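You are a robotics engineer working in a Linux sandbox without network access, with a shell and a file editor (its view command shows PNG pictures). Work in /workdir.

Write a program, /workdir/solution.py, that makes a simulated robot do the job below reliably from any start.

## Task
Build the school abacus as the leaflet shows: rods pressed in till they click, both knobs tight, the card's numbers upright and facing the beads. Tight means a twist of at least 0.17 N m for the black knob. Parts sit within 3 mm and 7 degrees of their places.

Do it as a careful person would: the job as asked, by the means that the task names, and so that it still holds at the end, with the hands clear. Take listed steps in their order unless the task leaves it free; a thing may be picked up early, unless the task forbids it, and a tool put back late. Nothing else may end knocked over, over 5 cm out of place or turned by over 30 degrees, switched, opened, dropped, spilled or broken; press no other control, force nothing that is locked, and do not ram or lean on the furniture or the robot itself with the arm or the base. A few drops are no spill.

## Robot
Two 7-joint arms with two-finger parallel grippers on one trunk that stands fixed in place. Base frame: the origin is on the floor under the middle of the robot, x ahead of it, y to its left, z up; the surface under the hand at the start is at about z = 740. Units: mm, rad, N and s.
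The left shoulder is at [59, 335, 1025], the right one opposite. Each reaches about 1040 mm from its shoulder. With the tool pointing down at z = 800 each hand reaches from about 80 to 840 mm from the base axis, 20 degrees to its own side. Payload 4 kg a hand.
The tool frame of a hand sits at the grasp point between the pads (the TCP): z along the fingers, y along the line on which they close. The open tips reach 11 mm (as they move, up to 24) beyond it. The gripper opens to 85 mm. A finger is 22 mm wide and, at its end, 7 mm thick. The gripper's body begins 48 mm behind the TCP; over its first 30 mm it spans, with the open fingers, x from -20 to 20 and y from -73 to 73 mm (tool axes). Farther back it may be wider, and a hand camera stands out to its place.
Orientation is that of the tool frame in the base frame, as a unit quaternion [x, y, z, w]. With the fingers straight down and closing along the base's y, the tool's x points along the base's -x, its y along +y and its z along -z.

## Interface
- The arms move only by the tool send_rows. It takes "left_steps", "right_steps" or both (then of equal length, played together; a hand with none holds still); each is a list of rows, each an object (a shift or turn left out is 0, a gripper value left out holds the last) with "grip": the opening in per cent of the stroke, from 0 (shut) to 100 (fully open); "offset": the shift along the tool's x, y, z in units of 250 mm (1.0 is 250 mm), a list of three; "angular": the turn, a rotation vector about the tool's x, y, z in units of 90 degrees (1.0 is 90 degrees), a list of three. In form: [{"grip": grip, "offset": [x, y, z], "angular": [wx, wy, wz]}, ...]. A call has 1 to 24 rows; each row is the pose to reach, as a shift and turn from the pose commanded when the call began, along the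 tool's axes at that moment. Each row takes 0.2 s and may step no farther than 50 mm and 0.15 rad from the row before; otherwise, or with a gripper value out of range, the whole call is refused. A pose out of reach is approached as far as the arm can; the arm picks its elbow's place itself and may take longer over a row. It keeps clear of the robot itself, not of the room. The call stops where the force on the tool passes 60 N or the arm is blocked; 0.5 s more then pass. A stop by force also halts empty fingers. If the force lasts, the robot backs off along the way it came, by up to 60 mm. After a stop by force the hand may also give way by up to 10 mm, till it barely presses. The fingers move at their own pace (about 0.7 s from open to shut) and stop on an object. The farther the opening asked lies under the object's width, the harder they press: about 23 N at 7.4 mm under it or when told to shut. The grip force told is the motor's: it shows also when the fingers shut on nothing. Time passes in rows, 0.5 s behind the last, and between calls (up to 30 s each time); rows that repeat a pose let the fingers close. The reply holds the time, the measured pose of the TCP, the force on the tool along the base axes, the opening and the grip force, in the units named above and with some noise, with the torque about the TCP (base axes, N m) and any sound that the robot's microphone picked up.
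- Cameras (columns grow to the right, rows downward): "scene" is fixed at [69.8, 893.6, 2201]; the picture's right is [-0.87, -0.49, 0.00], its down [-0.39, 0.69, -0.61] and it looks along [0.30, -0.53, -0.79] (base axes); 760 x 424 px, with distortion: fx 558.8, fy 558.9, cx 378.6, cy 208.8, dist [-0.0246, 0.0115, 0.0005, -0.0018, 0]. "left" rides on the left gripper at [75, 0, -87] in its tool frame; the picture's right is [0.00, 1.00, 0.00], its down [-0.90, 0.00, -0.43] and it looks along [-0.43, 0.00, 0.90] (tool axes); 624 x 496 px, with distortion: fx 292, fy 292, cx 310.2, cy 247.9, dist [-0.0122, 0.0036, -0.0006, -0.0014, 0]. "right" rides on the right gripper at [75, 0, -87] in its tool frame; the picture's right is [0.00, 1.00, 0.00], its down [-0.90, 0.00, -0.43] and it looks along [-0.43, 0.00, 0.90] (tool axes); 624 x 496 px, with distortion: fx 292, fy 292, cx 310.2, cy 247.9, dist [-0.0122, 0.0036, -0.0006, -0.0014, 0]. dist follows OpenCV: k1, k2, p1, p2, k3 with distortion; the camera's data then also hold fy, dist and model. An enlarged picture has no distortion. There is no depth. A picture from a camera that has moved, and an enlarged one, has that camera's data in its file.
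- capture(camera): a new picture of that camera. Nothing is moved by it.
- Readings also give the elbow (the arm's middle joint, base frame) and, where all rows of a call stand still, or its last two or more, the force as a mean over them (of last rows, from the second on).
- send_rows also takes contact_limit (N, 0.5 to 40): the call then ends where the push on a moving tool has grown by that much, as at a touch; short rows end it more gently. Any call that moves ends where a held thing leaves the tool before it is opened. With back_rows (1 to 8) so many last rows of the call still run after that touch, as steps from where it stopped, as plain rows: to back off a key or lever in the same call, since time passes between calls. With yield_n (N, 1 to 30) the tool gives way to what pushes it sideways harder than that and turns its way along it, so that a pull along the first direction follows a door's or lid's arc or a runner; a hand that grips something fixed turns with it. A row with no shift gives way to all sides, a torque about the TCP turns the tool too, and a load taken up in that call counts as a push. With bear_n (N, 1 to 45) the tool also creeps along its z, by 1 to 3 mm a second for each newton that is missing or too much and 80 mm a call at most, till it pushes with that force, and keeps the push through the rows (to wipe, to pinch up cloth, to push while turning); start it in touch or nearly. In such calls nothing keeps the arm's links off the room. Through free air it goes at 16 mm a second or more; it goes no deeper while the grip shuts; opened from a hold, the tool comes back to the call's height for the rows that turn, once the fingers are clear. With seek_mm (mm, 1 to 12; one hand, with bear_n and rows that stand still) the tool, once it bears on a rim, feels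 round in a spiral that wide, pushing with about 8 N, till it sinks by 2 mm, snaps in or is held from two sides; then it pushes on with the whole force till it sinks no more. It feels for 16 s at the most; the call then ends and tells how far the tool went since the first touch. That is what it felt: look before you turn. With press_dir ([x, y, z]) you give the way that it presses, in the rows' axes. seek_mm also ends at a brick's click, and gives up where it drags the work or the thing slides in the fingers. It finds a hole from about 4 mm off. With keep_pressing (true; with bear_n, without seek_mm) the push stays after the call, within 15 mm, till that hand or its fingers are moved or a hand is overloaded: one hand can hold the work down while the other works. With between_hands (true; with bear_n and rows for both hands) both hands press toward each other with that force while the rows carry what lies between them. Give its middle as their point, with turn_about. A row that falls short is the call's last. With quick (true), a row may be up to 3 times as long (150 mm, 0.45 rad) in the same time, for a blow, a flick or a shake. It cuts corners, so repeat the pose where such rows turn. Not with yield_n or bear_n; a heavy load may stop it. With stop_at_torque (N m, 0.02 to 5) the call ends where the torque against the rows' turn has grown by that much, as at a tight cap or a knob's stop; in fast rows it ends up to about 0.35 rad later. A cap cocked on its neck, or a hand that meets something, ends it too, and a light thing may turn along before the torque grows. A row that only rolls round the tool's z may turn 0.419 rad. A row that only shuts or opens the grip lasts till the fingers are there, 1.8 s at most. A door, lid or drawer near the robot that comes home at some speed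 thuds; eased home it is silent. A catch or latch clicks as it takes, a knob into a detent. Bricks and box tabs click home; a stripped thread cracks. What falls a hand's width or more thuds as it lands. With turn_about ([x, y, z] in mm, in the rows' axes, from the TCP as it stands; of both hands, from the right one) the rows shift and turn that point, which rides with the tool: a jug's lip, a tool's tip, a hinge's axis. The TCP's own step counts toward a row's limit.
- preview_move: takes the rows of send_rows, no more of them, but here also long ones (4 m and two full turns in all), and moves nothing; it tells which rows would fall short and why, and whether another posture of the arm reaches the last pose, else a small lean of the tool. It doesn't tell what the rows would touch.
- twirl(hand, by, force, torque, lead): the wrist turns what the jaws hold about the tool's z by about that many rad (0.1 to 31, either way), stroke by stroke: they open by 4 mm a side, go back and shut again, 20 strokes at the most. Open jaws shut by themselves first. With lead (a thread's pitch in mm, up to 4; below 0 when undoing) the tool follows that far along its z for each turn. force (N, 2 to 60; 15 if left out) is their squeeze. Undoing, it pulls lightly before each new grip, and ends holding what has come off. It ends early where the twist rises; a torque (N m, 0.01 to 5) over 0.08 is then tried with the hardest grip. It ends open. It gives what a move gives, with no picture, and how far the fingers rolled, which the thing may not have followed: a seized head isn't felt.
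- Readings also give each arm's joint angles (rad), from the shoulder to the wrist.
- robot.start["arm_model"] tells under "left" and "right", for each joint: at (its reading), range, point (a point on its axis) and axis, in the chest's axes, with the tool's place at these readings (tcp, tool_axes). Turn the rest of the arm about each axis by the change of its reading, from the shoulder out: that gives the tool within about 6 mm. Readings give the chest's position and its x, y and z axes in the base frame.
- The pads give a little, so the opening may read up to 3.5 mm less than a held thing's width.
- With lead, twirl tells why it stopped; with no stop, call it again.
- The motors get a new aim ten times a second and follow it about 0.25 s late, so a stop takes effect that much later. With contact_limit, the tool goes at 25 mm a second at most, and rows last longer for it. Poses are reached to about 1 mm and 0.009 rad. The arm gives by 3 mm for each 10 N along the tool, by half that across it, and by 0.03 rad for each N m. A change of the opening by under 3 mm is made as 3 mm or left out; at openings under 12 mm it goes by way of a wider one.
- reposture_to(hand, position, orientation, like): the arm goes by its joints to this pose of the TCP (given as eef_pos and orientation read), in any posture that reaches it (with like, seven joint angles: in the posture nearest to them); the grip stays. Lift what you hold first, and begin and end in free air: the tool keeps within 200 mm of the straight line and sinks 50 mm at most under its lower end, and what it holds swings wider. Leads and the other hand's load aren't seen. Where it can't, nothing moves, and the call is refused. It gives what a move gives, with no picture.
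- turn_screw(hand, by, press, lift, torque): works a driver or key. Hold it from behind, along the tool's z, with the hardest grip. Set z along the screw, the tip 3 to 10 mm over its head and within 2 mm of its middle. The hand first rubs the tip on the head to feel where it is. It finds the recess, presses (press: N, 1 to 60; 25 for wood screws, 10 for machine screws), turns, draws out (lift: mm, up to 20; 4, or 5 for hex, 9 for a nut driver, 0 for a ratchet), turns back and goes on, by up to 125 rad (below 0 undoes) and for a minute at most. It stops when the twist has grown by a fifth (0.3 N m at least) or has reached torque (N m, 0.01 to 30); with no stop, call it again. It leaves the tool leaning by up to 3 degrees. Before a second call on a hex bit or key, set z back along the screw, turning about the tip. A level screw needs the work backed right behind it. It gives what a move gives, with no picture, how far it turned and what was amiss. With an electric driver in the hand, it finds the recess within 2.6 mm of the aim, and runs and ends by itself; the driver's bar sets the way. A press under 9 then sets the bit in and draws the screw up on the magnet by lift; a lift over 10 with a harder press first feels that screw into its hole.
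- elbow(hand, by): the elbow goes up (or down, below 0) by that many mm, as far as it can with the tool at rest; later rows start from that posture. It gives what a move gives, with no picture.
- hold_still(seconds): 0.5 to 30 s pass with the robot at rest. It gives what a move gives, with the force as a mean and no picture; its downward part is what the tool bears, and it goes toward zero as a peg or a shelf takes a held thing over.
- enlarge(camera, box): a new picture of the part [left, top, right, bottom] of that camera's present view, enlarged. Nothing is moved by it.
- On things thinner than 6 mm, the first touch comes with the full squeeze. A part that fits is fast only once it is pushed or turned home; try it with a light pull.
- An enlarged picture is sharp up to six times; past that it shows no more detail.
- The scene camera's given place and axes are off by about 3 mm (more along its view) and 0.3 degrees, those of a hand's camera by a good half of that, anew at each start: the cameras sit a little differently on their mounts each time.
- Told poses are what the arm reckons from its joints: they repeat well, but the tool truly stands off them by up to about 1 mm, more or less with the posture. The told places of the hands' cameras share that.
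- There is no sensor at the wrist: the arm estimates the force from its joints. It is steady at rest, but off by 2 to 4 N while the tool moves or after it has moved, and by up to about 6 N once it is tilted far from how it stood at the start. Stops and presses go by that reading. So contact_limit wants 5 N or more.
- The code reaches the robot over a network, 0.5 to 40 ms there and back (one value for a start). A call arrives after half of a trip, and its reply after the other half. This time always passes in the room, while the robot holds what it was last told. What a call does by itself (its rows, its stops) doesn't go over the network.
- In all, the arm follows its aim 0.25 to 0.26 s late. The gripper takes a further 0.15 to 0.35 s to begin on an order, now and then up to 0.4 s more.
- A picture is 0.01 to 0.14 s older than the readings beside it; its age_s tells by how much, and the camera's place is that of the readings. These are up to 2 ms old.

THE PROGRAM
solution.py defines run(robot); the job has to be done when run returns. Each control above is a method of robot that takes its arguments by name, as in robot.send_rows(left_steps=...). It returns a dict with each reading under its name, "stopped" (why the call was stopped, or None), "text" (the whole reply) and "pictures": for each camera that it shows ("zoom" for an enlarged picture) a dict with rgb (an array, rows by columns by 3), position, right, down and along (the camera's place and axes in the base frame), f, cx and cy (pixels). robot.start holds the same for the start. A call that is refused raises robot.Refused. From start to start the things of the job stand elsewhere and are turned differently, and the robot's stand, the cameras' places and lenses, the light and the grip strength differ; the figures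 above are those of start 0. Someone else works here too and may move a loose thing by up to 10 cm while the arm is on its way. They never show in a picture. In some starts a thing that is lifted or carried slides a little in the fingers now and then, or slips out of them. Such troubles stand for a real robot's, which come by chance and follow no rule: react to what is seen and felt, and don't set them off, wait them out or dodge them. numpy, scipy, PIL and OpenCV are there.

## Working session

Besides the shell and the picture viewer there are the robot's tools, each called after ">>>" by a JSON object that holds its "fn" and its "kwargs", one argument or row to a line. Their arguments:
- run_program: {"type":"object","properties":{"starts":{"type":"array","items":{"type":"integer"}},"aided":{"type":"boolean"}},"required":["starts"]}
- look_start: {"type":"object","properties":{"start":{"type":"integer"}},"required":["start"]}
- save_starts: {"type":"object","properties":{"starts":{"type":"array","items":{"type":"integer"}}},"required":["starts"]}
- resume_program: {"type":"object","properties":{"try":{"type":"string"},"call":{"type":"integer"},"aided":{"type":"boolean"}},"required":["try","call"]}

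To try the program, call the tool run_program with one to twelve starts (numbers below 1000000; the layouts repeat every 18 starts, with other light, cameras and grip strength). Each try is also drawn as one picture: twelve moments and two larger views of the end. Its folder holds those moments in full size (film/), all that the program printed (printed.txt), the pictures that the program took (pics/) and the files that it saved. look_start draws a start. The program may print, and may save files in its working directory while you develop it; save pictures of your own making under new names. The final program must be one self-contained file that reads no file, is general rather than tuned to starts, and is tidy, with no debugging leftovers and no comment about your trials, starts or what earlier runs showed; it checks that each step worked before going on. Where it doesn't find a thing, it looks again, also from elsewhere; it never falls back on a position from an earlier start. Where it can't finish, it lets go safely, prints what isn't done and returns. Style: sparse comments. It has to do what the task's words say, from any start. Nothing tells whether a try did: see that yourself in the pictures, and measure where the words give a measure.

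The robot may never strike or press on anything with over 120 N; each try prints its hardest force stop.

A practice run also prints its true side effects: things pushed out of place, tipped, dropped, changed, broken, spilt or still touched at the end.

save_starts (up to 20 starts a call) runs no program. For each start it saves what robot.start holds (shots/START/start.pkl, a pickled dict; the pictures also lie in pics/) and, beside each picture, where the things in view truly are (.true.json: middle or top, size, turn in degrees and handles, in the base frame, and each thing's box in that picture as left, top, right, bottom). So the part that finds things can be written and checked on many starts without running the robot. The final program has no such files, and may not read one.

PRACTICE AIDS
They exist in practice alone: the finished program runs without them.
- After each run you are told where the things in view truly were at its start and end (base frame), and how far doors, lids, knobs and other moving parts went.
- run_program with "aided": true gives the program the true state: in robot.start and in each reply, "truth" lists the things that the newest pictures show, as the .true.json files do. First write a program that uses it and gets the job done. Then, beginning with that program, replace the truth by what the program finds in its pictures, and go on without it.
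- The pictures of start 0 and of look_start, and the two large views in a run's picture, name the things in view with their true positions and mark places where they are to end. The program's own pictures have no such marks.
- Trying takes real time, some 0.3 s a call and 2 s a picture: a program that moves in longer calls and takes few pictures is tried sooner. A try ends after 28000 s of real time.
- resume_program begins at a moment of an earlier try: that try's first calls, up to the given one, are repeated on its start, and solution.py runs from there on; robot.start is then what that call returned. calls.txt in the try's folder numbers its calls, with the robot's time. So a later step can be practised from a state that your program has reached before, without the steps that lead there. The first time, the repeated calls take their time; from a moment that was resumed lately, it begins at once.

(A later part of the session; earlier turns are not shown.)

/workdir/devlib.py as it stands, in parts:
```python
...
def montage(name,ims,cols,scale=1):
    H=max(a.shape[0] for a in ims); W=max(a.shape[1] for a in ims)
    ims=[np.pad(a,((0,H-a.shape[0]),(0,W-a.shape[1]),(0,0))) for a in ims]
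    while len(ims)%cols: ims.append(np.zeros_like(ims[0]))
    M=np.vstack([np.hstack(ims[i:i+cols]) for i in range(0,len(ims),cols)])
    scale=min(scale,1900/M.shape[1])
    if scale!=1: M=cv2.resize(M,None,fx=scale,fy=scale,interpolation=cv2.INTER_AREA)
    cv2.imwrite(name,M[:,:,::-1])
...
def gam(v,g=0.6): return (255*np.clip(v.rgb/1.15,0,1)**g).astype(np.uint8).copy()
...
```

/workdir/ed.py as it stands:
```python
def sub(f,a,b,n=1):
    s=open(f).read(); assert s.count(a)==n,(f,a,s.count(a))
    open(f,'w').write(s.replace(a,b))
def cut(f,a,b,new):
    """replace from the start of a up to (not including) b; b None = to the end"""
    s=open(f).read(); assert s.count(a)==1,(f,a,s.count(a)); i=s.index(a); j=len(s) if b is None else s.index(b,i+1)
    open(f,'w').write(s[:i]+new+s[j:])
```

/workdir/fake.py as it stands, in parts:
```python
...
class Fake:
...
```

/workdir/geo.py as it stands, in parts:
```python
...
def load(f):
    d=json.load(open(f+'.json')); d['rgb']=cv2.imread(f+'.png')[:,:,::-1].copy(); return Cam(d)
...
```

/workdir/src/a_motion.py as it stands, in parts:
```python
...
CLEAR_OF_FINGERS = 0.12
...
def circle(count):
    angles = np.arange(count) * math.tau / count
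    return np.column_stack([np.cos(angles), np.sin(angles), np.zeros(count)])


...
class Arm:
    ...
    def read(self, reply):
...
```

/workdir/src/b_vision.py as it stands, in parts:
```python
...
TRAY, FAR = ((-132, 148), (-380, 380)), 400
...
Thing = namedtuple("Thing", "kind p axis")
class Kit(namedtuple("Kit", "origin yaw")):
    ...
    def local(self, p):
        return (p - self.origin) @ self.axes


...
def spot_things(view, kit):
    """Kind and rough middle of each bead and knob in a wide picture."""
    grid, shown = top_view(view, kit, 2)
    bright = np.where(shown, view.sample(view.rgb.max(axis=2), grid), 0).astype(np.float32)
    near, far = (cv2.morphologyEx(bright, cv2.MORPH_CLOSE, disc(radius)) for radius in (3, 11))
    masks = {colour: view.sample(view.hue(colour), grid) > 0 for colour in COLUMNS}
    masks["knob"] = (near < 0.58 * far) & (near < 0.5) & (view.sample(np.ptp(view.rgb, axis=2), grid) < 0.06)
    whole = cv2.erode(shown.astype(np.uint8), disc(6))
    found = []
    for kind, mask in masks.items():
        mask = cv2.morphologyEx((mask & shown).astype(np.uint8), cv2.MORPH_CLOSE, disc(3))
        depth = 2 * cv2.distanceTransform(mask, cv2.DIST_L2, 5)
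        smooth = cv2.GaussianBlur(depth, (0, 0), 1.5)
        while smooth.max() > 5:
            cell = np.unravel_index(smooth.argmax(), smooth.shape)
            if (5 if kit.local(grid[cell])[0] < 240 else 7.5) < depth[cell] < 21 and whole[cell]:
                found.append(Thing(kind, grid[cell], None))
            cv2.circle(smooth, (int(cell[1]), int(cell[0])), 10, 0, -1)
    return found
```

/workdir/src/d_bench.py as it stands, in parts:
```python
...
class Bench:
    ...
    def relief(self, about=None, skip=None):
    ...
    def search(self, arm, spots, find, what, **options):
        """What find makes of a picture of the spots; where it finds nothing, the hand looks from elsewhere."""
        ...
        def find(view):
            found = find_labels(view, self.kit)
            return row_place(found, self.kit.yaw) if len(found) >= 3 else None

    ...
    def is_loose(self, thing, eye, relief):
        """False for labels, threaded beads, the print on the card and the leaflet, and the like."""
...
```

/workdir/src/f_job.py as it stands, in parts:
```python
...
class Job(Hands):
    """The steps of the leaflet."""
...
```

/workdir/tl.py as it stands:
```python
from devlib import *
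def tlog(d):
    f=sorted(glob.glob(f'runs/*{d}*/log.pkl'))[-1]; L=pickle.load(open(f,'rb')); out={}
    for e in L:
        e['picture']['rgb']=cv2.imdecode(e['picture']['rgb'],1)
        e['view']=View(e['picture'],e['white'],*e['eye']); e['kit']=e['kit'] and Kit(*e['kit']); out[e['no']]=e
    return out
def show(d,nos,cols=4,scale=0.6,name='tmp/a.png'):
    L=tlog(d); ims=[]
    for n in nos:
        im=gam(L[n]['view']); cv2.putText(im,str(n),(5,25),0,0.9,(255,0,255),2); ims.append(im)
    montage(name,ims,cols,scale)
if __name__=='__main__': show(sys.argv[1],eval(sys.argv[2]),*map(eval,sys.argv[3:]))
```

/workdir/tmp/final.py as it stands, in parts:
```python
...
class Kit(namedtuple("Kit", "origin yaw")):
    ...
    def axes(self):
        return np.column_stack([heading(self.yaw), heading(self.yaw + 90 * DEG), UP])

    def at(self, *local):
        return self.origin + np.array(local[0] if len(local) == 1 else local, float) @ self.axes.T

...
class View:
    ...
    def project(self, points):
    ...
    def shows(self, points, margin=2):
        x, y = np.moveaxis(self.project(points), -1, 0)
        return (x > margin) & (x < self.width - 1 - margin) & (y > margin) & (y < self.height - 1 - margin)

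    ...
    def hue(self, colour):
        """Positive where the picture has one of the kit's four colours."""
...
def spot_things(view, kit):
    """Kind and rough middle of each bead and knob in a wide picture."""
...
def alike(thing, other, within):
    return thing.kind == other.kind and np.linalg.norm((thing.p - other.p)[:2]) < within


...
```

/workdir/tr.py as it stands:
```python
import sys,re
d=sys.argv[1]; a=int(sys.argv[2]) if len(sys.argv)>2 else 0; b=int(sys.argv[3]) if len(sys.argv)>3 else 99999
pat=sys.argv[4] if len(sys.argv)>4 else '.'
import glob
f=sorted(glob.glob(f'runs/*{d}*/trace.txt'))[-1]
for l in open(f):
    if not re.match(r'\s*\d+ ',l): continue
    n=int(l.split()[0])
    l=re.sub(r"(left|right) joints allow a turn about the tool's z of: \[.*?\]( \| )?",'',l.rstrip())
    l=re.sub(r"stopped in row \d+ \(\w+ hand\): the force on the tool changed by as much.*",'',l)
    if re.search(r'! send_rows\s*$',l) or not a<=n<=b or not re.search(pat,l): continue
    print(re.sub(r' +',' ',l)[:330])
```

```bash
cd /workdir; grep -n "attempt\|XX" runs/029_start112/trace.txt | tail -14 | cut -c1-150; n=$(grep "attempt standing the card" runs/029_start112/trace.txt | head -1 | awk '{print $1}'); python tr.py 029_start112 $n 9999 | cut -c1-200 | head -70
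```

```text
282: 195   432  attempt threading green bead 1 . green 1
308: 212   472  attempt threading green bead 2 . green 2
335: 230   508  attempt threading green bead 3 . green 3
361: 247   542  attempt threading green bead 4 . green 4
388: 264   573  attempt threading blue bead 1 . blue 1
414: 281   607  attempt threading blue bead 2 . blue 2
440: 298   639  attempt fitting the top rail .
470: 317   672  attempt tightening the right knob . -118.00
628: 442   848    XX feel_in Trouble('the part does not go in')
665: 469   903    XX take Missed('the grip missed')
789: 564  1275  attempt tightening the left knob . 118.00
873: 635  1569  attempt standing the card in its slot .
990: 727  1709    XX feel_in Trouble('the part does not go in')
1076: 798  1797   XX attempt Trouble('standing the card in its slot did not come off')
 635 1569 feel_height = -0.66
 635 1569 attempt standing the card in its slot .
 638 1577 orient = right [601.79 90.85 773.29] -0.14
 640 1579 find_card pic640 -> K(98.3 -272.5 90.5) -0.27
 641 1583 take G[r c9.3 (94.3 -272.5 85.0) y90 l20 hold[0. 0. 0.] gap26] . 24 16
 643 1587 grip = 0 -> 3.1 at (92.4 -274.1 85.4) F[-4.2 -2.5 0.6]
 644 1588 carry (35.5 -0.0 119.0) y90 l20 40.00
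 645 1591 feel_in 880.29 14.00 .
 649 1601 lower = (36.6 -1.0 107.1) z880.4 (asked 863.3) F[-2.5 -1.8 0.3] gap2.9
 653 1607 lower = (41.8 -0.1 107.2) z880.5 (asked 863.3) F[-0.7 -2.3 -0.6] gap2.9
 657 1612 lower = (37.1 -0.7 107.5) z880.8 (asked 863.5) F[-0.8 -1.9 0. ] gap2.9
 662 1619 lower = (35.1 -1.0 103.3) z876.6 (asked 863.5) F[-2. -2.4 -1. ] gap2.9
 666 1624 lower = (36.4 0.5 103.2) z876.5 (asked 863.5) F[-2.8 -0.4 -0.4] gap2.9
 671 1632 lower = (35.1 0.8 99.9) z873.2 (asked 863.5) F[-1.2 -1.2 -1.4] gap2.9
 675 1637 lower = (36.0 -1.5 99.9) z873.2 (asked 863.5) F[-0.9 -1.5 0.4] gap2.9
 679 1643 lower = (35.7 0.4 100.0) z873.3 (asked 863.5) F[-2. -0.3 -0.7] gap2.9
 683 1648 lower = (36.7 -0.9 100.0) z873.3 (asked 863.5) F[-2.5 0. -0.8] gap2.9
 687 1654 lower = (34.9 0.3 99.9) z873.2 (asked 863.5) F[ 0.1 -1.6 -0.6] gap2.9
 691 1659 lower = (36.0 -2.6 100.0) z873.3 (asked 863.5) F[-2.4 -1.1 0. ] gap2.9
 695 1665 lower = (35.7 -2.6 99.9) z873.2 (asked 863.5) F[-2.1 -0.2 0.1] gap2.9
 699 1670 lower = (36.0 1.9 99.9) z873.2 (asked 863.5) F[-0.3 -0.7 0.4] gap2.9
 703 1676 lower = (34.8 1.3 99.8) z873.1 (asked 863.5) F[ 0.7 -0.6 0.1] gap2.9
 707 1681 lower = (37.3 -2.0 99.7) z873.0 (asked 863.5) F[-1.5 -0.6 1. ] gap3.1
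 711 1687 lower = (35.7 -1.0 99.7) z873.0 (asked 863.5) F[ 1. 0.1 -0.1] gap2.9
 715 1692 lower = (36.7 0.4 99.6) z872.9 (asked 863.5) F[-1.2 -0.6 -0.2] gap2.9
 719 1698 lower = (35.5 1.2 100.0) z873.3 (asked 863.5) F[-1.2 -1.9 1.1] gap2.9
 723 1704 lower = (35.6 -2.4 99.9) z873.2 (asked 863.5) F[-1.1 -1.1 0.6] gap2.9
 727 1709 lower = (36.3 2.0 99.7) z873.0 (asked 863.5) F[-0.3 0.2 0.3] gap2.9
 727 1709 XX feel_in Trouble('the part does not go in')
 727 1709 put_back
 727 1709 carry (94.3 -272.7 115.9) y90 l20 40.00
 729 1718 feel_in 874.17 16 .
 736 1733 lower = (94.7 -272.2 100.1) z873.4 (asked 855.2) F[-2.1 0.3 -0.5] gap2.9
 740 1741 lower = (100.9 -272.2 83.9) z857.2 (asked 855.2) F[ 0. -2.3 2.1] gap3.1
 740 1741 feel_in = (100.9 -272.2 83.9)
 741 1742 grip = 26 -> 25.9 at (99.9 -271.8 81.6) F[-0.7 -0.4 -1.7]
 744 1746 orient = right [602.34 90.4 773.29] -0.03
 746 1750 find_card pic746 -> None
 748 1751 find_card pic748 -> None
 750 1752 find_card pic750 -> None
 750 1752 put_back
 752 1754 orient = right [603.03 90.46 773.29] -0.02
 754 1757 find_card pic754 -> None
 756 1759 find_card pic756 -> None
 758 1760 find_card pic758 -> None
 758 1760 put_back
 760 1762 orient = right [604.35 89.64 773.29] -0.13
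 762 1765 find_card pic762 -> None
 764 1766 find_card pic764 -> None
 766 1768 find_card pic766 -> None
 766 1768 put_back
 768 1771 orient = right [603.73 90.07 773.29] -0.10
 770 1773 find_card pic770 -> None
 772 1775 find_card pic772 -> None
 774 1776 find_card pic774 -> None
 774 1776 put_back
 776 1779 orient = right [603.59 90.36 773.29] -0.09
 778 1781 find_card pic778 -> None
 780 1783 find_card pic780 -> None
 782 1784 find_card pic782 -> None
 782 1784 put_back
 784 1787 orient = right [603.6 90.13 773.29] -0.09
 786 1788 find_card pic786 -> None
 788 1790 find_card pic788 -> None
 790 1790 find_card pic790 -> None
 790 1790 put_back
 792 1793 orient = right [603.15 90.99 773.29] -0.05
 794 1795 find_card pic794 -> None
 796 1796 find_card pic796 -> None
 798 1797 find_card pic798 -> None
```

```bash
cd /workdir; n=$(grep "attempt tightening the right" runs/029_start112/trace.txt | head -1 | awk '{print $1}'); m=$(grep "attempt tightening the left" runs/029_start112/trace.txt | head -1 | awk '{print $1}'); python tr.py 029_start112 $n $m | grep -v "survey" | cut -c1-170 | head -90
```

```text
 317 672 feel_height = -0.46
 317 672 attempt tightening the right knob . -118.00
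 317 672 inspect r knob(-84.1 -410.8 -20.9)
 324 683 fit_thing pic320 -> knob(-84.6 -415.9 -25.0) t180/-180
 324 683 plan_relay = P[c11.9 G[r c1.5 (-84.6 -425.3 -9.3) y90 l50 hold[-6. 0. 17.3] gap35] above (-110.5 -139.5 24.5) y135 l-35 sink 20]
 326 693 track pic326 -> . 0.53 d=[-0.3 1.9 0. ]
 326 693 take G[r c1.5 (-84.6 -425.3 -9.3) y90 l50 hold[-6. 0. 17.3] gap35] . 25
 328 696 grip = 0 -> 24.5 at (-85.3 -424.8 -9.3) F[ 0. -3.7 -2.3]
 329 697 carry (-110.5 -139.5 24.5) y135 l-35
 331 704 lower = (-110.8 -138.7 4.6) z777.9 (asked 777.8) F[ 0.7 2.3 -1. ] gap24.5
 332 705 grip = 42 -> 42.5 at (-110.9 -138.8 4.6) F[ 0.7 2.1 -1.4]
 333 706 inspect r knob(-100.3 -149.2 -6.1)
 339 714 fit_thing pic335 -> knob(-100.7 -143.1 -13.0) t0/0
 341 718 orient = right [602.69 89.1 773.29] -0.04
 343 725 track pic343 -> . 0.38 d=[-1.3 -0.7 0. ]
 343 725 take G[r c0.0 (-101.9 -142.9 4.2) y-30 l0 hold[ 0. 0. 17.2] gap35] . 25
 345 728 grip = 0 -> 25.7 at (-102.0 -142.8 4.1) F[-1.3 0.5 0.5]
 346 730 carry (-0.0 -118.0 129.2) y9 l0
 347 734 feel_in 886.54 3.50 .
 350 739 lower = (0.8 -118.2 115.4) z888.7 (asked 880.0) F[-0.7 -0.8 2. ] gap24.7
 354 744 lower = (0.5 -124.4 114.4) z887.7 (asked 880.0) F[-1.1 -1.5 0.3] gap24.5
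 358 748 lower = (-1.2 -118.3 115.2) z888.5 (asked 881.2) F[-1.2 -1.3 -0.5] gap24.5
 362 753 lower = (1.0 -117.9 115.4) z888.7 (asked 881.2) F[-1.1 -1.5 -0.1] gap24.5
 366 758 lower = (-0.0 -118.9 115.1) z888.4 (asked 881.2) F[-1.3 -1.7 0.4] gap24.5
 370 762 lower = (-0.9 -117.5 115.2) z888.5 (asked 881.2) F[-1.1 -0.9 1.3] gap24.5
 374 767 lower = (0.4 -119.3 115.1) z888.4 (asked 881.2) F[-0.8 0.4 1.6] gap24.5
 378 772 lower = (0.8 -116.1 115.1) z888.4 (asked 881.2) F[-1. -0.8 1.5] gap24.5
 382 776 lower = (-1.5 -119.5 115.1) z888.4 (asked 881.2) F[ 0.5 -1.6 -0.2] gap24.5
 386 781 lower = (-2.2 -117.4 115.0) z888.3 (asked 881.2) F[-0.3 -0.8 -1.2] gap24.5
 390 786 lower = (1.9 -118.9 115.3) z888.6 (asked 881.2) F[-1.7 -1.1 -1.4] gap24.5
 394 790 lower = (1.6 -116.9 114.9) z888.2 (asked 881.2) F[-2.2 -1.3 -1.6] gap24.5
 398 795 lower = (-2.2 -118.6 114.9) z888.2 (asked 881.2) F[-1.2 0.1 -0.3] gap24.5
 402 800 lower = (2.4 -117.4 115.0) z888.3 (asked 881.2) F[-2.1 0.2 0.2] gap24.5
 406 804 lower = (-0.1 -119.9 115.1) z888.4 (asked 881.2) F[-2.4 -1. 0.7] gap24.5
 410 809 lower = (-0.2 -116.0 115.0) z888.3 (asked 881.2) F[-0.4 -1.4 0.2] gap24.5
 414 814 lower = (-1.2 -120.4 115.0) z888.3 (asked 881.2) F[-0.6 0.4 1. ] gap24.5
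 418 818 lower = (-1.7 -115.8 114.8) z888.1 (asked 881.2) F[-1.7 0.3 0.5] gap24.5
 422 824 lower = (1.8 -120.1 115.1) z888.4 (asked 881.2) F[-1.3 -0.3 1.6] gap24.5
 426 828 lower = (1.5 -115.7 115.0) z888.3 (asked 881.2) F[0.8 0. 0. ] gap24.5
 430 834 lower = (-3.0 -120.1 115.0) z888.3 (asked 881.2) F[-0.6 0.3 -0.2] gap24.5
 434 838 lower = (-3.4 -117.5 115.1) z888.4 (asked 881.2) F[ 0.2 0. -0.4] gap24.5
 438 843 lower = (2.9 -118.3 115.0) z888.3 (asked 881.2) F[-1.1 0.1 -1.1] gap24.5
 442 848 lower = (2.7 -116.4 114.8) z888.1 (asked 881.2) F[-0.3 0.7 -1.8] gap24.5
 442 848 XX feel_in Trouble('the part does not go in')
 442 848 put_back
 442 848 carry (-101.9 -142.9 19.3) y-30 l0 0.00
 444 854 lower = (-102.1 -143.0 4.0) z777.3 (asked 777.6) F[-0.4 0.6 0.7] gap24.5
 445 855 grip = 35 -> 35.3 at (-102.2 -143.0 4.0) F[-0.3 0.5 0.8]
 456 873 inspect r knob(-101.2 -147.8 -19.1)
 461 881 WRIST right [ 1.23 0.61 0.39 2.24 1.07 0.14 -1.99] (-217.5 -147.8 23.2)
 462 881 fit_thing pic458 -> knob(-102.1 -142.7 -10.1) t36/55
 462 881 plan_relay = P[c1.1 G[l c-0.0 (-100.4 -140.2 6.9) y-125 l10 hold[-0. -0. 17.2] gap35] above (-104.2 -4.2 25.1) y-135 l-20 sink 20]
 465 896 track pic465 -> . 0.30 d=[-0.7 1.1 0. ]
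 465 896 take G[l c-0.0 (-99.2 -140.4 6.0) y-125 l10 hold[-0. -0. 17.2] gap35] . 25
 467 901 grip = 0 -> 18.0 at (-98.3 -140.2 5.3) F[0.2 0. 3.5]
 468 902 grip = 35 -> 35.3 at (-98.3 -140.2 5.3) F[ 0.2 -0.1 3.6]
 469 903 XX take Missed('the grip missed')
 469 903 put_back
 478 919 inspect r knob(-103.2 -147.8 -19.1)
 484 927 fit_thing pic480 -> knob(-103.2 -143.7 -9.7) t88/147
 484 927 plan_relay = P[c3.3 G[r c0.1 (-111.5 -138.3 4.5) y147 l-35 hold[ 0. 0. 17.3] gap35] above (-102.9 -10.8 24.0) y75 l40 sink 20]
 487 944 track pic487 -> . 0.42 d=[-1. 2.2 0. ]
 487 944 take G[r c0.1 (-111.5 -138.3 4.5) y147 l-35 hold[ 0. 0. 17.3] gap35] . 25
 489 947 grip = 0 -> 24.5 at (-111.6 -138.7 4.8) F[-0.6 0.9 0.4]
 490 948 carry (-102.9 -10.8 24.0) y75 l40
 491 954 WRIST right [ 0.06 0.96 -0.69 1.85 1.16 0.01 -0.23] (-102.9 -10.8 23.4)
 492 955 lower = (-103.4 -10.8 4.1) z777.4 (asked 777.3) F[-1.7 -2.1 2. ] gap24.5
 493 956 grip = 42 -> 42.0 at (-102.6 -11.2 3.0) F[-0.2 -2.2 -0.7]
 494 958 inspect r knob(-100.6 -0.0 -9.2)
 500 966 fit_thing pic496 -> knob(-101.3 -3.6 -13.0) t180/-180
 500 966 plan_relay = P[c11.9 G[l c1.5 (-109.4 -8.3 2.7) y30 l50 hold[-6. -0. 17.3] gap35] above (-103.8 -14.3 24.5) y-105 l-35 sink 20]
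 503 986 track pic503 -> . 0.44 d=[-0.4 0.4 0. ]
 503 986 take G[l c1.5 (-108.1 -8.5 1.8) y30 l50 hold[-6. -0. 17.3] gap35] . 25
 505 990 grip = 0 -> 24.5 at (-108.3 -8.8 1.5) F[-2.2 0.8 5.2]
 506 991 carry (-102.5 -14.5 23.6) y-105 l-35
 509 1000 lower = (-102.5 -14.5 4.0) z778.2 (asked 777.8) F[-1.1 -1.2 2.6] gap24.5
 510 1001 grip = 42 -> 42.0 at (-102.5 -14.5 4.0) F[-1.3 -1.3 2.2]
 511 1002 inspect r knob(-98.6 -0.1 -6.6)
 518 1015 fit_thing pic514 -> knob(-100.8 -1.2 -9.5) t83/80
 518 1015 plan_relay = P[c3.4 G[l c0.8 (-98.9 9.7 4.0) y-100 l40 hold[-0.2 -0. 17.5] gap33] above (-102.6 -9.8 24.5) y-105 l-35 sink 20]
 521 1027 track pic521 -> . 0.35 d=[-1.1 -0.5 0. ]
 521 1027 take G[l c0.8 (-97.5 9.5 3.1) y-100 l40 hold[-0.2 -0. 17.5] gap33] . 25
 523 1030 grip = 0 -> 24.5 at (-97.7 9.7 3.0) F[ 0.6 -0.7 6.4]
 524 1031 carry (-101.3 -10.0 23.6) y-105 l-35
 526 1037 lower = (-101.6 -10.0 3.7) z777.9 (asked 777.8) F[-0.4 -0.1 5.7] gap24.5
 527 1038 grip = 42 -> 42.0 at (-101.7 -10.0 3.6) F[-0.3 0.6 2.6]
 528 1039 inspect r knob(-98.9 -0.2 -10.5)
 535 1052 fit_thing pic531 -> knob(-99.9 -1.0 -13.0) t0/0
 537 1057 orient = right [603.29 89.57 773.29] -0.08
 539 1059 track pic539 -> . 0.45 d=[ 0.5 -1.1 0. ]
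```

```bash
cd /workdir; python - <<'E'
import glob,re
import numpy as np
ky={0:-60,1:-60,2:90,3:-10,4:90,5:140,6:140,7:90,8:-60,9:-60,10:90,11:40,12:90,13:-10,14:90,15:90,16:-60,17:-10}
for f in sorted(glob.glob('runs/02[349]*/trace.txt')):
    s=int(re.search(r'start(\d+)',f).group(1)); t=open(f).read()
    i=t.find('attempt standing the card')
    if i<0: continue
    t=t[i:]
    o=re.search(r'orient = (\w+) \[\s*(\S+)\s+(\S+)\s+(\S+)\s*\] (\S+)',t); c=re.search(r'find_card pic\d+ -> K\((\S+) (\S+) (\S+)\) (\S+)',t)
    g=re.search(r'take G\[(\w) c\S+ \((\S+) (\S+) \S+\) y(\S+) l(\S+)',t); gr=re.search(r'grip = 0 -> \S+ at \((\S+) (\S+)',t)
    lows=re.findall(r'lower = \((\S+) (\S+) (\S+)\)',t)
    y,yaw=float(o[3]),float(o[5]); u,v=float(c[1]),float(c[2])
    Y=y+v+u*np.radians(yaw)
    print(s,o[1][0],'l'+g[5],'kit dy %.1f yaw %.2f'%(y-ky[s%18],yaw),'card u %.1f w %s dY %.1f yaw %s'%(u,c[3],Y-(ky[s%18]-270),c[4]),'grip d(%.1f %.1f)'%(float(gr[1])-float(g[2]),float(gr[2])-float(g[3])),len(lows),lows[0], len(re.findall('find_card',t)))
E
python tl.py 029_start112 "[638,640]" 2 1.0
```

```text
74 r l0 kit dy 1.7 yaw 0.11 card u 96.7 w 90.2 dY 0.9 yaw 0.18 grip d(-2.0 0.1) 1 ('35.4', '0.1', '93.0') 2
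75 r l10 kit dy 1.0 yaw -0.03 card u 96.7 w 90.2 dY 0.7 yaw 0.08 grip d(-2.5 0.0) 3 ('35.3', '0.3', '98.6') 2
76 r l20 kit dy -0.3 yaw 0.01 card u 96.6 w 90.6 dY -0.0 yaw 0.06 grip d(-2.4 -0.8) 1 ('35.5', '0.1', '93.5') 2
78 r l30 kit dy 1.2 yaw -0.13 card u 96.6 w 89.9 dY 0.7 yaw -0.01 grip d(-2.1 -0.3) 4 ('35.9', '-0.8', '108.7') 6
79 r l20 kit dy -1.0 yaw -0.10 card u 97.5 w 90.3 dY -0.2 yaw -0.11 grip d(-1.7 1.0) 1 ('36.1', '0.7', '94.0') 2
80 r l0 kit dy 1.0 yaw 0.17 card u 96.1 w 90.3 dY -0.1 yaw -0.08 grip d(-2.5 0.1) 1 ('35.8', '0.1', '92.8') 2
81 r l0 kit dy -0.4 yaw -0.07 card u 95.8 w 90.7 dY -1.1 yaw 0.03 grip d(-2.3 0.4) 1 ('35.9', '0.3', '94.3') 3
84 r l20 kit dy 1.3 yaw 0.03 card u 97.2 w 90.4 dY 0.4 yaw 0.08 grip d(-2.0 -0.9) 1 ('35.3', '0.4', '92.8') 2
86 r l40 kit dy 0.2 yaw -0.26 card u 98.1 w 90.4 dY 0.5 yaw -0.01 grip d(-2.1 -0.1) 1 ('35.2', '0.3', '92.5') 2
87 r l40 kit dy 1.8 yaw -0.50 card u 100.2 w 90.5 dY 1.2 yaw -0.33 grip d(-1.2 -0.6) 1 ('35.5', '0.2', '93.3') 3
88 r l10 kit dy 0.4 yaw -0.12 card u 97.6 w 89.5 dY 0.7 yaw -0.19 grip d(-2.1 -0.1) 1 ('35.4', '0.6', '93.9') 4
100 r l10 kit dy 0.9 yaw 0.10 card u 96.2 w 90.9 dY 0.6 yaw 0.15 grip d(-2.0 -0.9) 1 ('35.5', '0.7', '93.5') 2
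103 r l0 kit dy -0.6 yaw -0.34 card u 98.9 w 91.5 dY -0.9 yaw 0.00 grip d(-1.3 -1.1) 1 ('36.6', '-0.1', '92.6') 2
104 r l40 kit dy 0.1 yaw -0.10 card u 97.3 w 90.5 dY 0.9 yaw -0.00 grip d(-2.1 0.4) 1 ('35.5', '0.1', '93.3') 3
105 r l40 kit dy 1.3 yaw 0.15 card u 96.7 w 90.1 dY 1.1 yaw 0.08 grip d(-2.1 0.4) 1 ('36.4', '0.6', '94.0') 4
107 r l0 kit dy 0.9 yaw -0.27 card u 97.7 w 90.9 dY -0.6 yaw -0.14 grip d(-2.1 -0.3) 1 ('35.5', '-0.6', '92.3') 2
73 r l0 kit dy 1.4 yaw -0.01 card u 96.3 w 90.5 dY 0.5 yaw 0.15 grip d(-2.0 0.1) 3 ('36.5', '-0.1', '108.2') 3
90 r l0 kit dy 1.3 yaw -0.03 card u 97.1 w 91.0 dY 0.2 yaw -0.20 grip d(-2.5 0.5) 1 ('35.7', '-0.3', '92.9') 2
94 r l30 kit dy 2.0 yaw 0.27 card u 96.4 w 90.5 dY 1.1 yaw 0.27 grip d(-2.5 -0.1) 1 ('35.9', '-0.6', '93.1') 2
95 r l20 kit dy -0.2 yaw -0.26 card u 97.7 w 91.4 dY -0.2 yaw -0.21 grip d(-1.8 -0.8) 1 ('35.2', '-0.3', '91.5') 7
96 r l30 kit dy -1.7 yaw -0.27 card u 96.9 w 91.4 dY -1.5 yaw -0.17 grip d(-1.9 -0.6) 1 ('35.5', '0.2', '95.8') 2
97 r l20 kit dy 0.8 yaw -0.04 card u 96.4 w 90.6 dY 1.1 yaw 0.04 grip d(-2.5 -0.1) 1 ('35.7', '0.1', '94.0') 3
108 r l0 kit dy 0.2 yaw 0.08 card u 96.2 w 90.4 dY -0.2 yaw -0.10 grip d(-2.2 0.0) 1 ('36.3', '0.1', '92.2') 4
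109 r l0 kit dy 1.6 yaw -0.06 card u 96.9 w 90.2 dY 1.3 yaw 0.11 grip d(-1.5 -0.4) 1 ('36.0', '0.2', '92.6') 2
110 r l0 kit dy 1.0 yaw 0.05 card u 95.7 w 90.5 dY 0.7 yaw 0.16 grip d(-2.9 0.5) 1 ('34.8', '0.4', '92.3') 2
111 r l10 kit dy -1.1 yaw -0.09 card u 97.1 w 90.5 dY -0.1 yaw -0.06 grip d(-2.0 -0.4) 1 ('35.4', '-0.2', '92.7') 3
112 r l20 kit dy 0.8 yaw -0.14 card u 98.3 w 90.5 dY -1.9 yaw -0.27 grip d(-1.9 -1.6) 22 ('36.6', '-1.0', '107.1') 22
113 r l20 kit dy -0.0 yaw -0.06 card u 96.7 w 91.4 dY -0.3 yaw -0.05 grip d(-1.9 -0.2) 1 ('35.9', '0.4', '92.6') 3
116 r l0 kit dy 0.2 yaw -0.28 card u 97.5 w 90.5 dY 0.5 yaw -0.09 grip d(-2.3 0.2) 1 ('35.4', '0.4', '94.1') 2
117 r l0 kit dy 0.4 yaw -0.24 card u 96.7 w 90.6 dY -0.2 yaw -0.08 grip d(-2.5 0.0) 1 ('35.6', '0.4', '92.8') 7
119 r l20 kit dy -0.2 yaw -0.27 card u 97.4 w 90.3 dY -0.1 yaw -0.04 grip d(-1.4 0.1) 1 ('35.8', '0.1', '93.0') 7
120 r l20 kit dy 0.8 yaw -0.19 card u 98.1 w 90.0 dY 0.0 yaw -0.10 grip d(-1.5 -0.7) 1 ('36.5', '-0.1', '91.9') 2
122 r l40 kit dy -0.1 yaw -0.34 card u 97.8 w 90.4 dY -0.5 yaw -0.09 grip d(-1.8 0.2) 1 ('35.7', '0.8', '93.1') 3
124 r l10 kit dy -1.3 yaw -0.32 card u 97.4 w 90.3 dY -1.5 yaw 0.06 grip d(-1.8 -0.3) 1 ('35.8', '0.3', '92.9') 3
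```

```bash
cd /workdir; cp tmp/a.png tmp/c.png; for s in 119 122; do n=$(grep "attempt threading yellow bead 2" runs/029_start$s/trace.txt | head -1 | awk '{print $1}'); m=$(grep "attempt threading green bead 1" runs/029_start$s/trace.txt | head -1 | awk '{print $1}'); python tr.py 029_start$s 0 40 survey_table | cut -c1-330;  python tr.py 029_start$s $n $m | grep -v "survey -\|survey [0-9]" | cut -c1-200 | head -30; echo; done
```

```text
 28 48 survey_table = red(-152.1 181.0 -20.5) green(-6.0 261.0 -20.5) green(-118.0 399.0 -20.5) blue(-70.0 315.0 -20.5) blue(-160.1 85.0 -20.5) red(128.0 355.0 -20.5) red(115.9 67.0 -20.5) yellow(147.9 17.0 -20.5) green(115.9 147.0 -20.5) green(190.0 313.0 -20.5) knob(-6.0 -414.0 -20.0) knob(-172.0 -270.0 -20.0)
 155 316 count_beads pic155 -> 1
 155 316 attempt threading yellow bead 2 . yellow 2
 177 350 put_back
 178 353 WRIST left [ 0.87 0.63 0.49 2.09 -0.63 0.12 0.1 ] (-84.1 101.8 38.4)
 179 353 count_beads pic179 -> 1
 188 367 survey_table = green(-6.5 260.5 -20.5) green(-118.7 400.4 -20.5) blue(-70.6 316.4 -20.5) blue(-160.3 86.3 -20.5) green(115.6 146.7 -20.5) green(187.4 312.8 -20.5) knob(-6.0 -414.0 -20.0) knob
 191 373 inspect l yellow(-144.0 288.0 -20.0)
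 195 379 fit_thing pic193 -> yellow(-145.4 288.3 -20.6) t89/-173
 195 379 plan_relay = P[c3.6 G[r c0.6 (-158.5 286.7 -8.2) y7 l50 hold[-1. 0. 18.] gap38] above (-21.8 -263.1 25.5) y105 l-20 sink 20]
 198 399 track pic198 -> . 0.50 d=[ 0.7 -1.2 0. ]
 198 399 take G[r c0.6 (-159.0 287.1 -8.7) y7 l50 hold[-1. 0. 18.] gap38] . 25
 200 403 grip = 0 -> 25.5 at (-157.5 287.2 -9.0) F[1.3 0.9 2.3]
 201 404 carry (-21.7 -262.6 25.0) y105 l-20
 204 412 lower = (-20.9 -262.1 4.9) z779.4 (asked 779.5) F[-0.4 1.4 0.7] gap25.5
 205 413 grip = 42 -> 42.0 at (-20.9 -262.5 4.8) F[-1.1 1.9 1.1]
 206 414 inspect r yellow(-19.1 -269.0 -11.6)
 210 420 fit_thing pic208 -> yellow(-20.3 -267.5 -15.0) t0/0
 212 427 orient = right [602.59 39.09 774.46] -0.05
 214 435 track pic214 -> . 0.51 d=[-0.4 0.5 0. ]
 214 435 take G[r c0.1 (-20.5 -267.0 2.3) y-45 l0 hold[ 0. 0. 17.3] gap38] . 25
 216 438 grip = 0 -> 27.5 at (-21.1 -266.5 2.3) F[0.7 2.9 0.7]
 217 439 carry (0.0 24.0 115.3) y45 l0
 218 444 feel_in 876.76 14 .
 220 448 lower = (-0.1 24.2 84.2) z858.7 (asked 859.8) F[0.2 0.8 2.8] gap27.5
 220 448 feel_in = (-0.1 24.2 84.2)
 221 452 lower = (-0.0 24.0 41.3) z815.8 (asked 815.1) F[ 0.8 1.2 -0.6] gap27.5
 222 453 grip = 36 -> 36.8 at (-0.0 24.0 41.4) F[ 0.8 1.1 -0.6]
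 225 457 count_beads pic225 -> 2
 225 457 attempt threading green bead 1 . green 1
 225 457 inspect l green(-6.6 260.9 -20.5)

 28 46 survey_table = red(91.7 210.4 -19.6) red(-116.1 278.9 -19.6) yellow(-7.9 362.6 -19.6) green(123.9 314.3 -19.6) green(83.5 136.4 -19.6) blue(129.2 10.3 -19.6) blue(-91.9 380.9 -19.6) red(183.9 290.2 -19.6) green(159.5 126.2 -19.6) green(153.4 72.3 -19.6) knob(66.0 -292.0 -20.0) knob(-162.0 -330.0 -20.0)
 155 308 count_beads pic155 -> 1
 155 308 attempt threading yellow bead 2 . yellow 2
 177 344 put_back
 178 348 WRIST left [ 0.51 0.62 0.22 2. 0.17 0.12 -0.52] (-84.4 102.1 39.9)
 179 348 count_beads pic179 -> 1
 188 362 survey_table = green(124.2 315.0 -19.6) green(85.4 135.2 -19.6) blue(128.8 11.0 -19.6) blue(-89.5 381.9 -19.6) green(161.3 124.8 -19.6) green(155.1 70.9 -19.6) knob(64.0 -292.0 -20.0) knob(-1
 198 380 inspect l yellow(-146.0 4.0 -20.0)
 203 395 fit_thing pic201 -> yellow(-146.6 3.3 -21.5) t90/-169
 203 395 plan_relay = P[c3.9 G[l c1.1 (-159.4 0.7 -9.7) y11 l50 hold[-0.6 0. 17.6] gap36] above (-78.3 163.6 25.3) y-75 l-20 sink 20]
 204 410 WRIST left [ 1.56 1.03 0.88 2.21 -0.6 -0.2 -0.7 ] (-158.9 1.0 25.3)
 205 410 track pic205 -> . 0.50 d=[ 0.6 -0.2 0. ]
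 205 410 take G[l c1.1 (-159.4 0.7 -9.7) y11 l50 hold[-0.6 0. 17.6] gap36] . 25
 207 414 grip = 0 -> 25.5 at (-159.4 -0.4 -9.9) F[-0.1 -1. 1.6]
 208 415 carry (-78.3 163.6 25.3) y-75 l-20
 210 422 lower = (-78.1 163.4 5.4) z779.8 (asked 779.7) F[-2.6 -0.2 0.3] gap25.5
 211 423 grip = 42 -> 41.5 at (-78.1 163.4 5.5) F[-2.6 -0.3 0.3]
 212 424 inspect l yellow(-79.7 169.7 -10.9)
 216 428 fit_thing pic214 -> yellow(-78.8 165.8 -15.0) t0/0
 218 432 orient = left [650.62 88.07 774.39] -0.12
 220 435 track pic220 -> . 0.49 d=[0.2 0.1 0. ]
 220 435 take G[l c0.1 (-78.1 165.0 2.3) y-105 l0 hold[ 0. 0. 17.3] gap38] . 25
 222 439 grip = 0 -> 27.5 at (-78.6 165.0 2.9) F[-0.5 -0.6 1. ]
 223 440 carry (-0.0 24.0 115.3) y-105 l0
 224 443 feel_in 876.69 14 .
 226 448 lower = (0.1 23.8 84.8) z859.2 (asked 859.7) F[-1.5 -0.9 2. ] gap27.5
 226 448 feel_in = (0.1 23.8 84.8)
 227 451 lower = (-0.1 23.6 40.2) z814.6 (asked 815.0) F[-1.8 -0.3 2.7] gap27.5
 228 452 grip = 36 -> 36.4 at (-0.1 23.5 41.5) F[-0.4 -0.9 1.3]
 231 456 count_beads pic231 -> 2
 231 456 attempt threading green bead 1 . green 1
```

View /workdir/tmp/c.png

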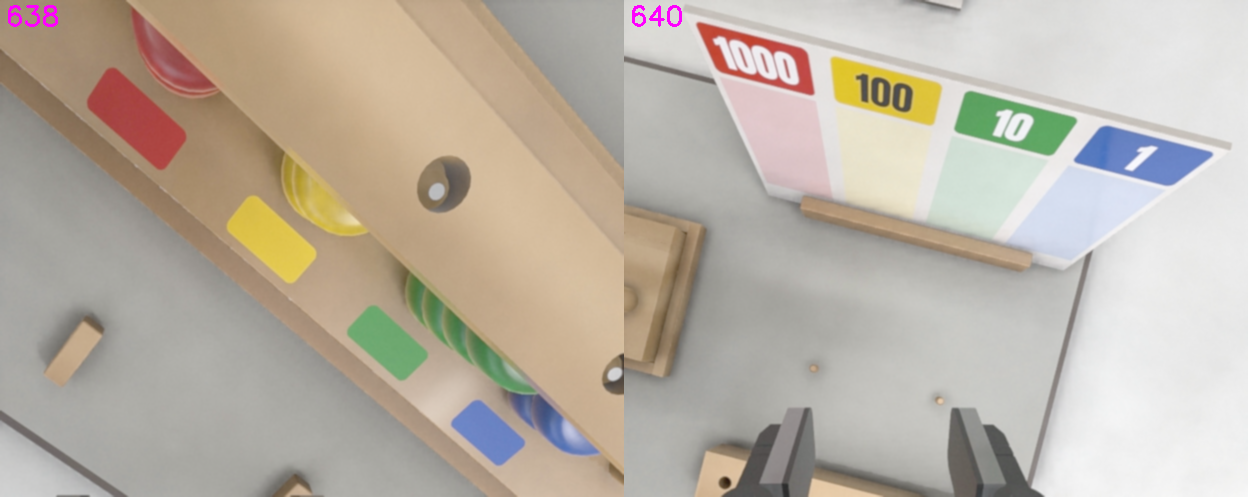

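```bash
cd /workdir; cat > t_edge.py <<'E'
from tl import *
ims=[]
for run,(u,v),upto in (('029_start119',(-145.4,288.3),191),('029_start122',(-146.6,3.3),198),('024_start101',(-143.6,287),60)):
    L=tlog(run)
    for n,e in L.items():
        view=e['view']
        if n>upto or view.f>300 or n<10 or e['kit'] is None: continue
        kit=e['kit']; p=kit.at(u,v,-20)
        s=(p-view.eye)@view.axes.T
        if not view.shows(p,10) or s[1]>CLEAR_OF_FINGERS*s[2]: continue
        x,y=view.project(p).astype(int); a=np.pad(gam(view),((20,20),(20,20),(0,0)))[y:y+40,x:x+40]
        h=np.pad(view.hue('yellow'),20)[y:y+40,x:x+40]
        b=np.repeat(np.clip(128+400*h,0,255).astype(np.uint8)[...,None],3,2); b[h>0]=(255,0,0)
        im=cv2.resize(np.vstack([a,b]),None,fx=4,fy=4,interpolation=cv2.INTER_NEAREST)
        hit=any(t.kind=='yellow' and np.linalg.norm(t.p-p)<20 for t in spot_things(view,kit))
        cv2.putText(im,'%d %s'%(n,hit),(2,14),0,0.5,(0,0,255),1); ims.append(im)
montage('tmp/a.png',ims,10)
E
python t_edge.py
```

```text
(no output)
```

View /workdir/tmp/a.png

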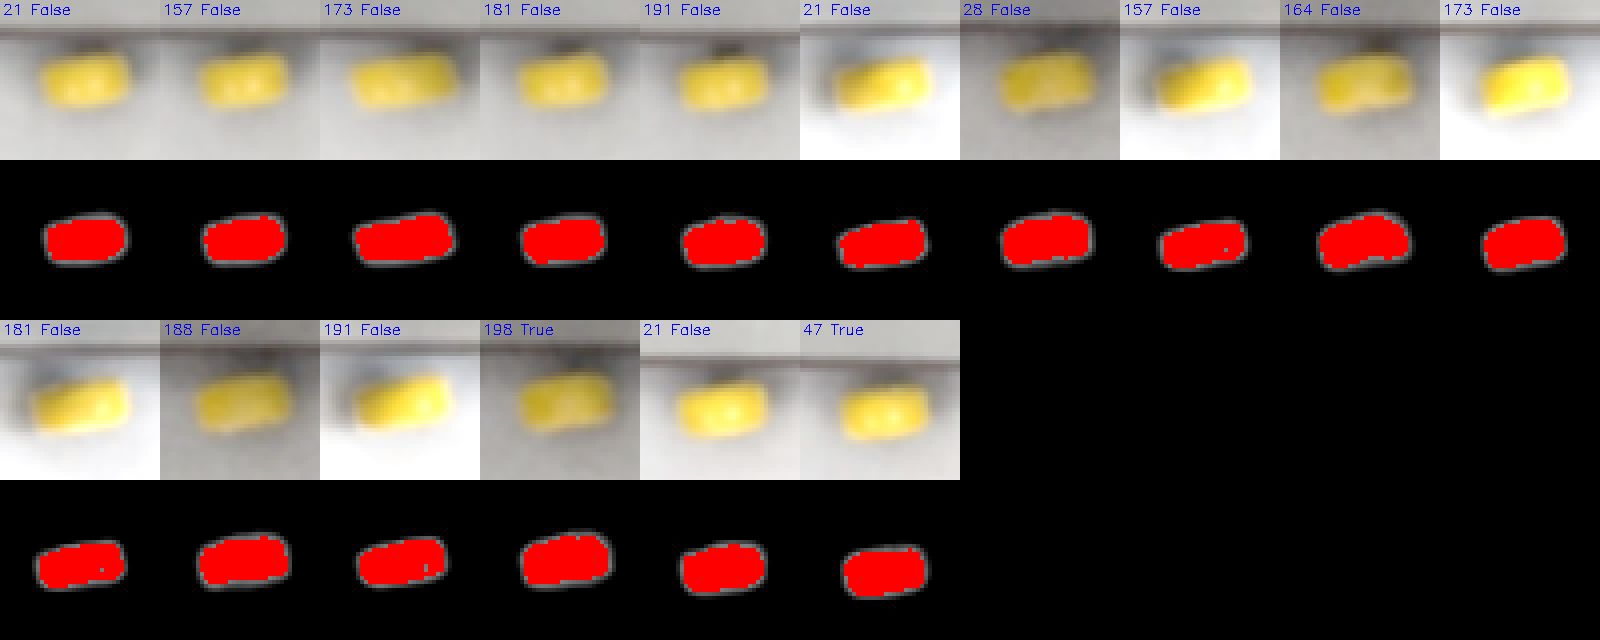

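```bash
cd /workdir; python - <<'E'
from ed import *
f='src/b_vision.py'
cut(f,'''        while smooth.max() > 5:''','''            cv2.circle(smooth''','''        # A bead on its edge shows as a narrow strip.
        while smooth.max() > (5 if kind == "knob" else 3):
            cell = np.unravel_index(smooth.argmax(), smooth.shape)
            least = 5 if kit.local(grid[cell])[0] < 240 else 7.5
            if least < depth[cell] < 21 and whole[cell]:
                found.append(Thing(kind, grid[cell], None))
''')
E
cat > t_spot.py <<'E'
from fake import *
from tl import tlog
import re
G2=dict(G); exec(open('old/v25/b_vision.py').read(),G2); old=G2['spot_things']
for d in sorted(glob.glob('runs/029_*')+glob.glob('runs/024_*'))[int(sys.argv[1])::2]:
    s=int(re.search(r'start(\d+)',d).group(1)); i=s%18; L=tlog(d[5:]); job=Job(Fake(i))
    T={}
    for c in ('scene','left','right'):
        for t in json.load(open(f'shots/{i}/pics/000_{c}.true.json'))['things']:
            if 'bead' in t['name']: T[tuple(t['centre'])]=t['name'].split()[0]
    out=[]
    for fn in (old,spot_things):
        loose=[]
        for n,e in L.items():
            if n<15 or n>30 or e['view'].f>300: continue
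            job.kit=e['kit']; R=job.relief(job.kit.at(FAR,0,0))
            for t in fn(e['view'],job.kit):
                if t.kind!='knob' and not any(alike(t,o,22) for o in loose) and job.is_loose(t,e['view'].eye,R): loose.append(t)
        false=[t for t in loose if not any(k==t.kind and np.linalg.norm((t.p-p)[:2])<20 for p,k in T.items())]
        miss=[(k,p) for p,k in T.items() if not any(k==t.kind and np.linalg.norm((t.p-p)[:2])<20 for t in loose)]
        out.append('false %s miss %s'%([(t.kind,*job.kit.local(t.p)[:2].round().astype(int).tolist()) for t in false],[(k,*job.kit.local(np.array(p))[:2].round().astype(int).tolist()) for k,p in miss]))
    print(s,' || '.join(out),flush=True)
E
(python t_spot.py 0 > tmp/o1 & python t_spot.py 1 > tmp/o2; wait); cat tmp/o1 tmp/o2
```

```text
100 false [] miss [] || false [] miss []
103 false [] miss [] || false [] miss []
105 false [] miss [] || false [] miss []
73 false [] miss [] || false [] miss []
94 false [] miss [] || false [] miss []
96 false [] miss [] || false [('green', 230, -38)] miss []
108 false [] miss [] || false [] miss []
110 false [] miss [] || false [] miss []
112 false [] miss [] || false [] miss []
116 false [] miss [] || false [('red', 228, -44), ('green', 226, -86), ('green', 222, -46)] miss []
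119 false [] miss [('yellow', -145, 287)] || false [] miss []
122 false [] miss [('yellow', -149, 2)] || false [] miss []
101 false [] miss [('yellow', -143, 287)] || false [] miss []
104 false [] miss [] || false [] miss []
107 false [] miss [] || false [('green', 226, -15), ('green', 226, 20)] miss []
90 false [] miss [] || false [] miss []
95 false [] miss [] || false [('blue', 236, -122)] miss []
97 false [] miss [] || false [('green', 218, -56)] miss []
109 false [] miss [] || false [] miss []
111 false [] miss [] || false [] miss []
113 false [] miss [] || false [] miss []
117 false [] miss [] || false [('green', 235, 12)] miss []
120 false [] miss [] || false [('red', 232, 6), ('green', 236, -34)] miss []
124 false [] miss [] || false [] miss []
```

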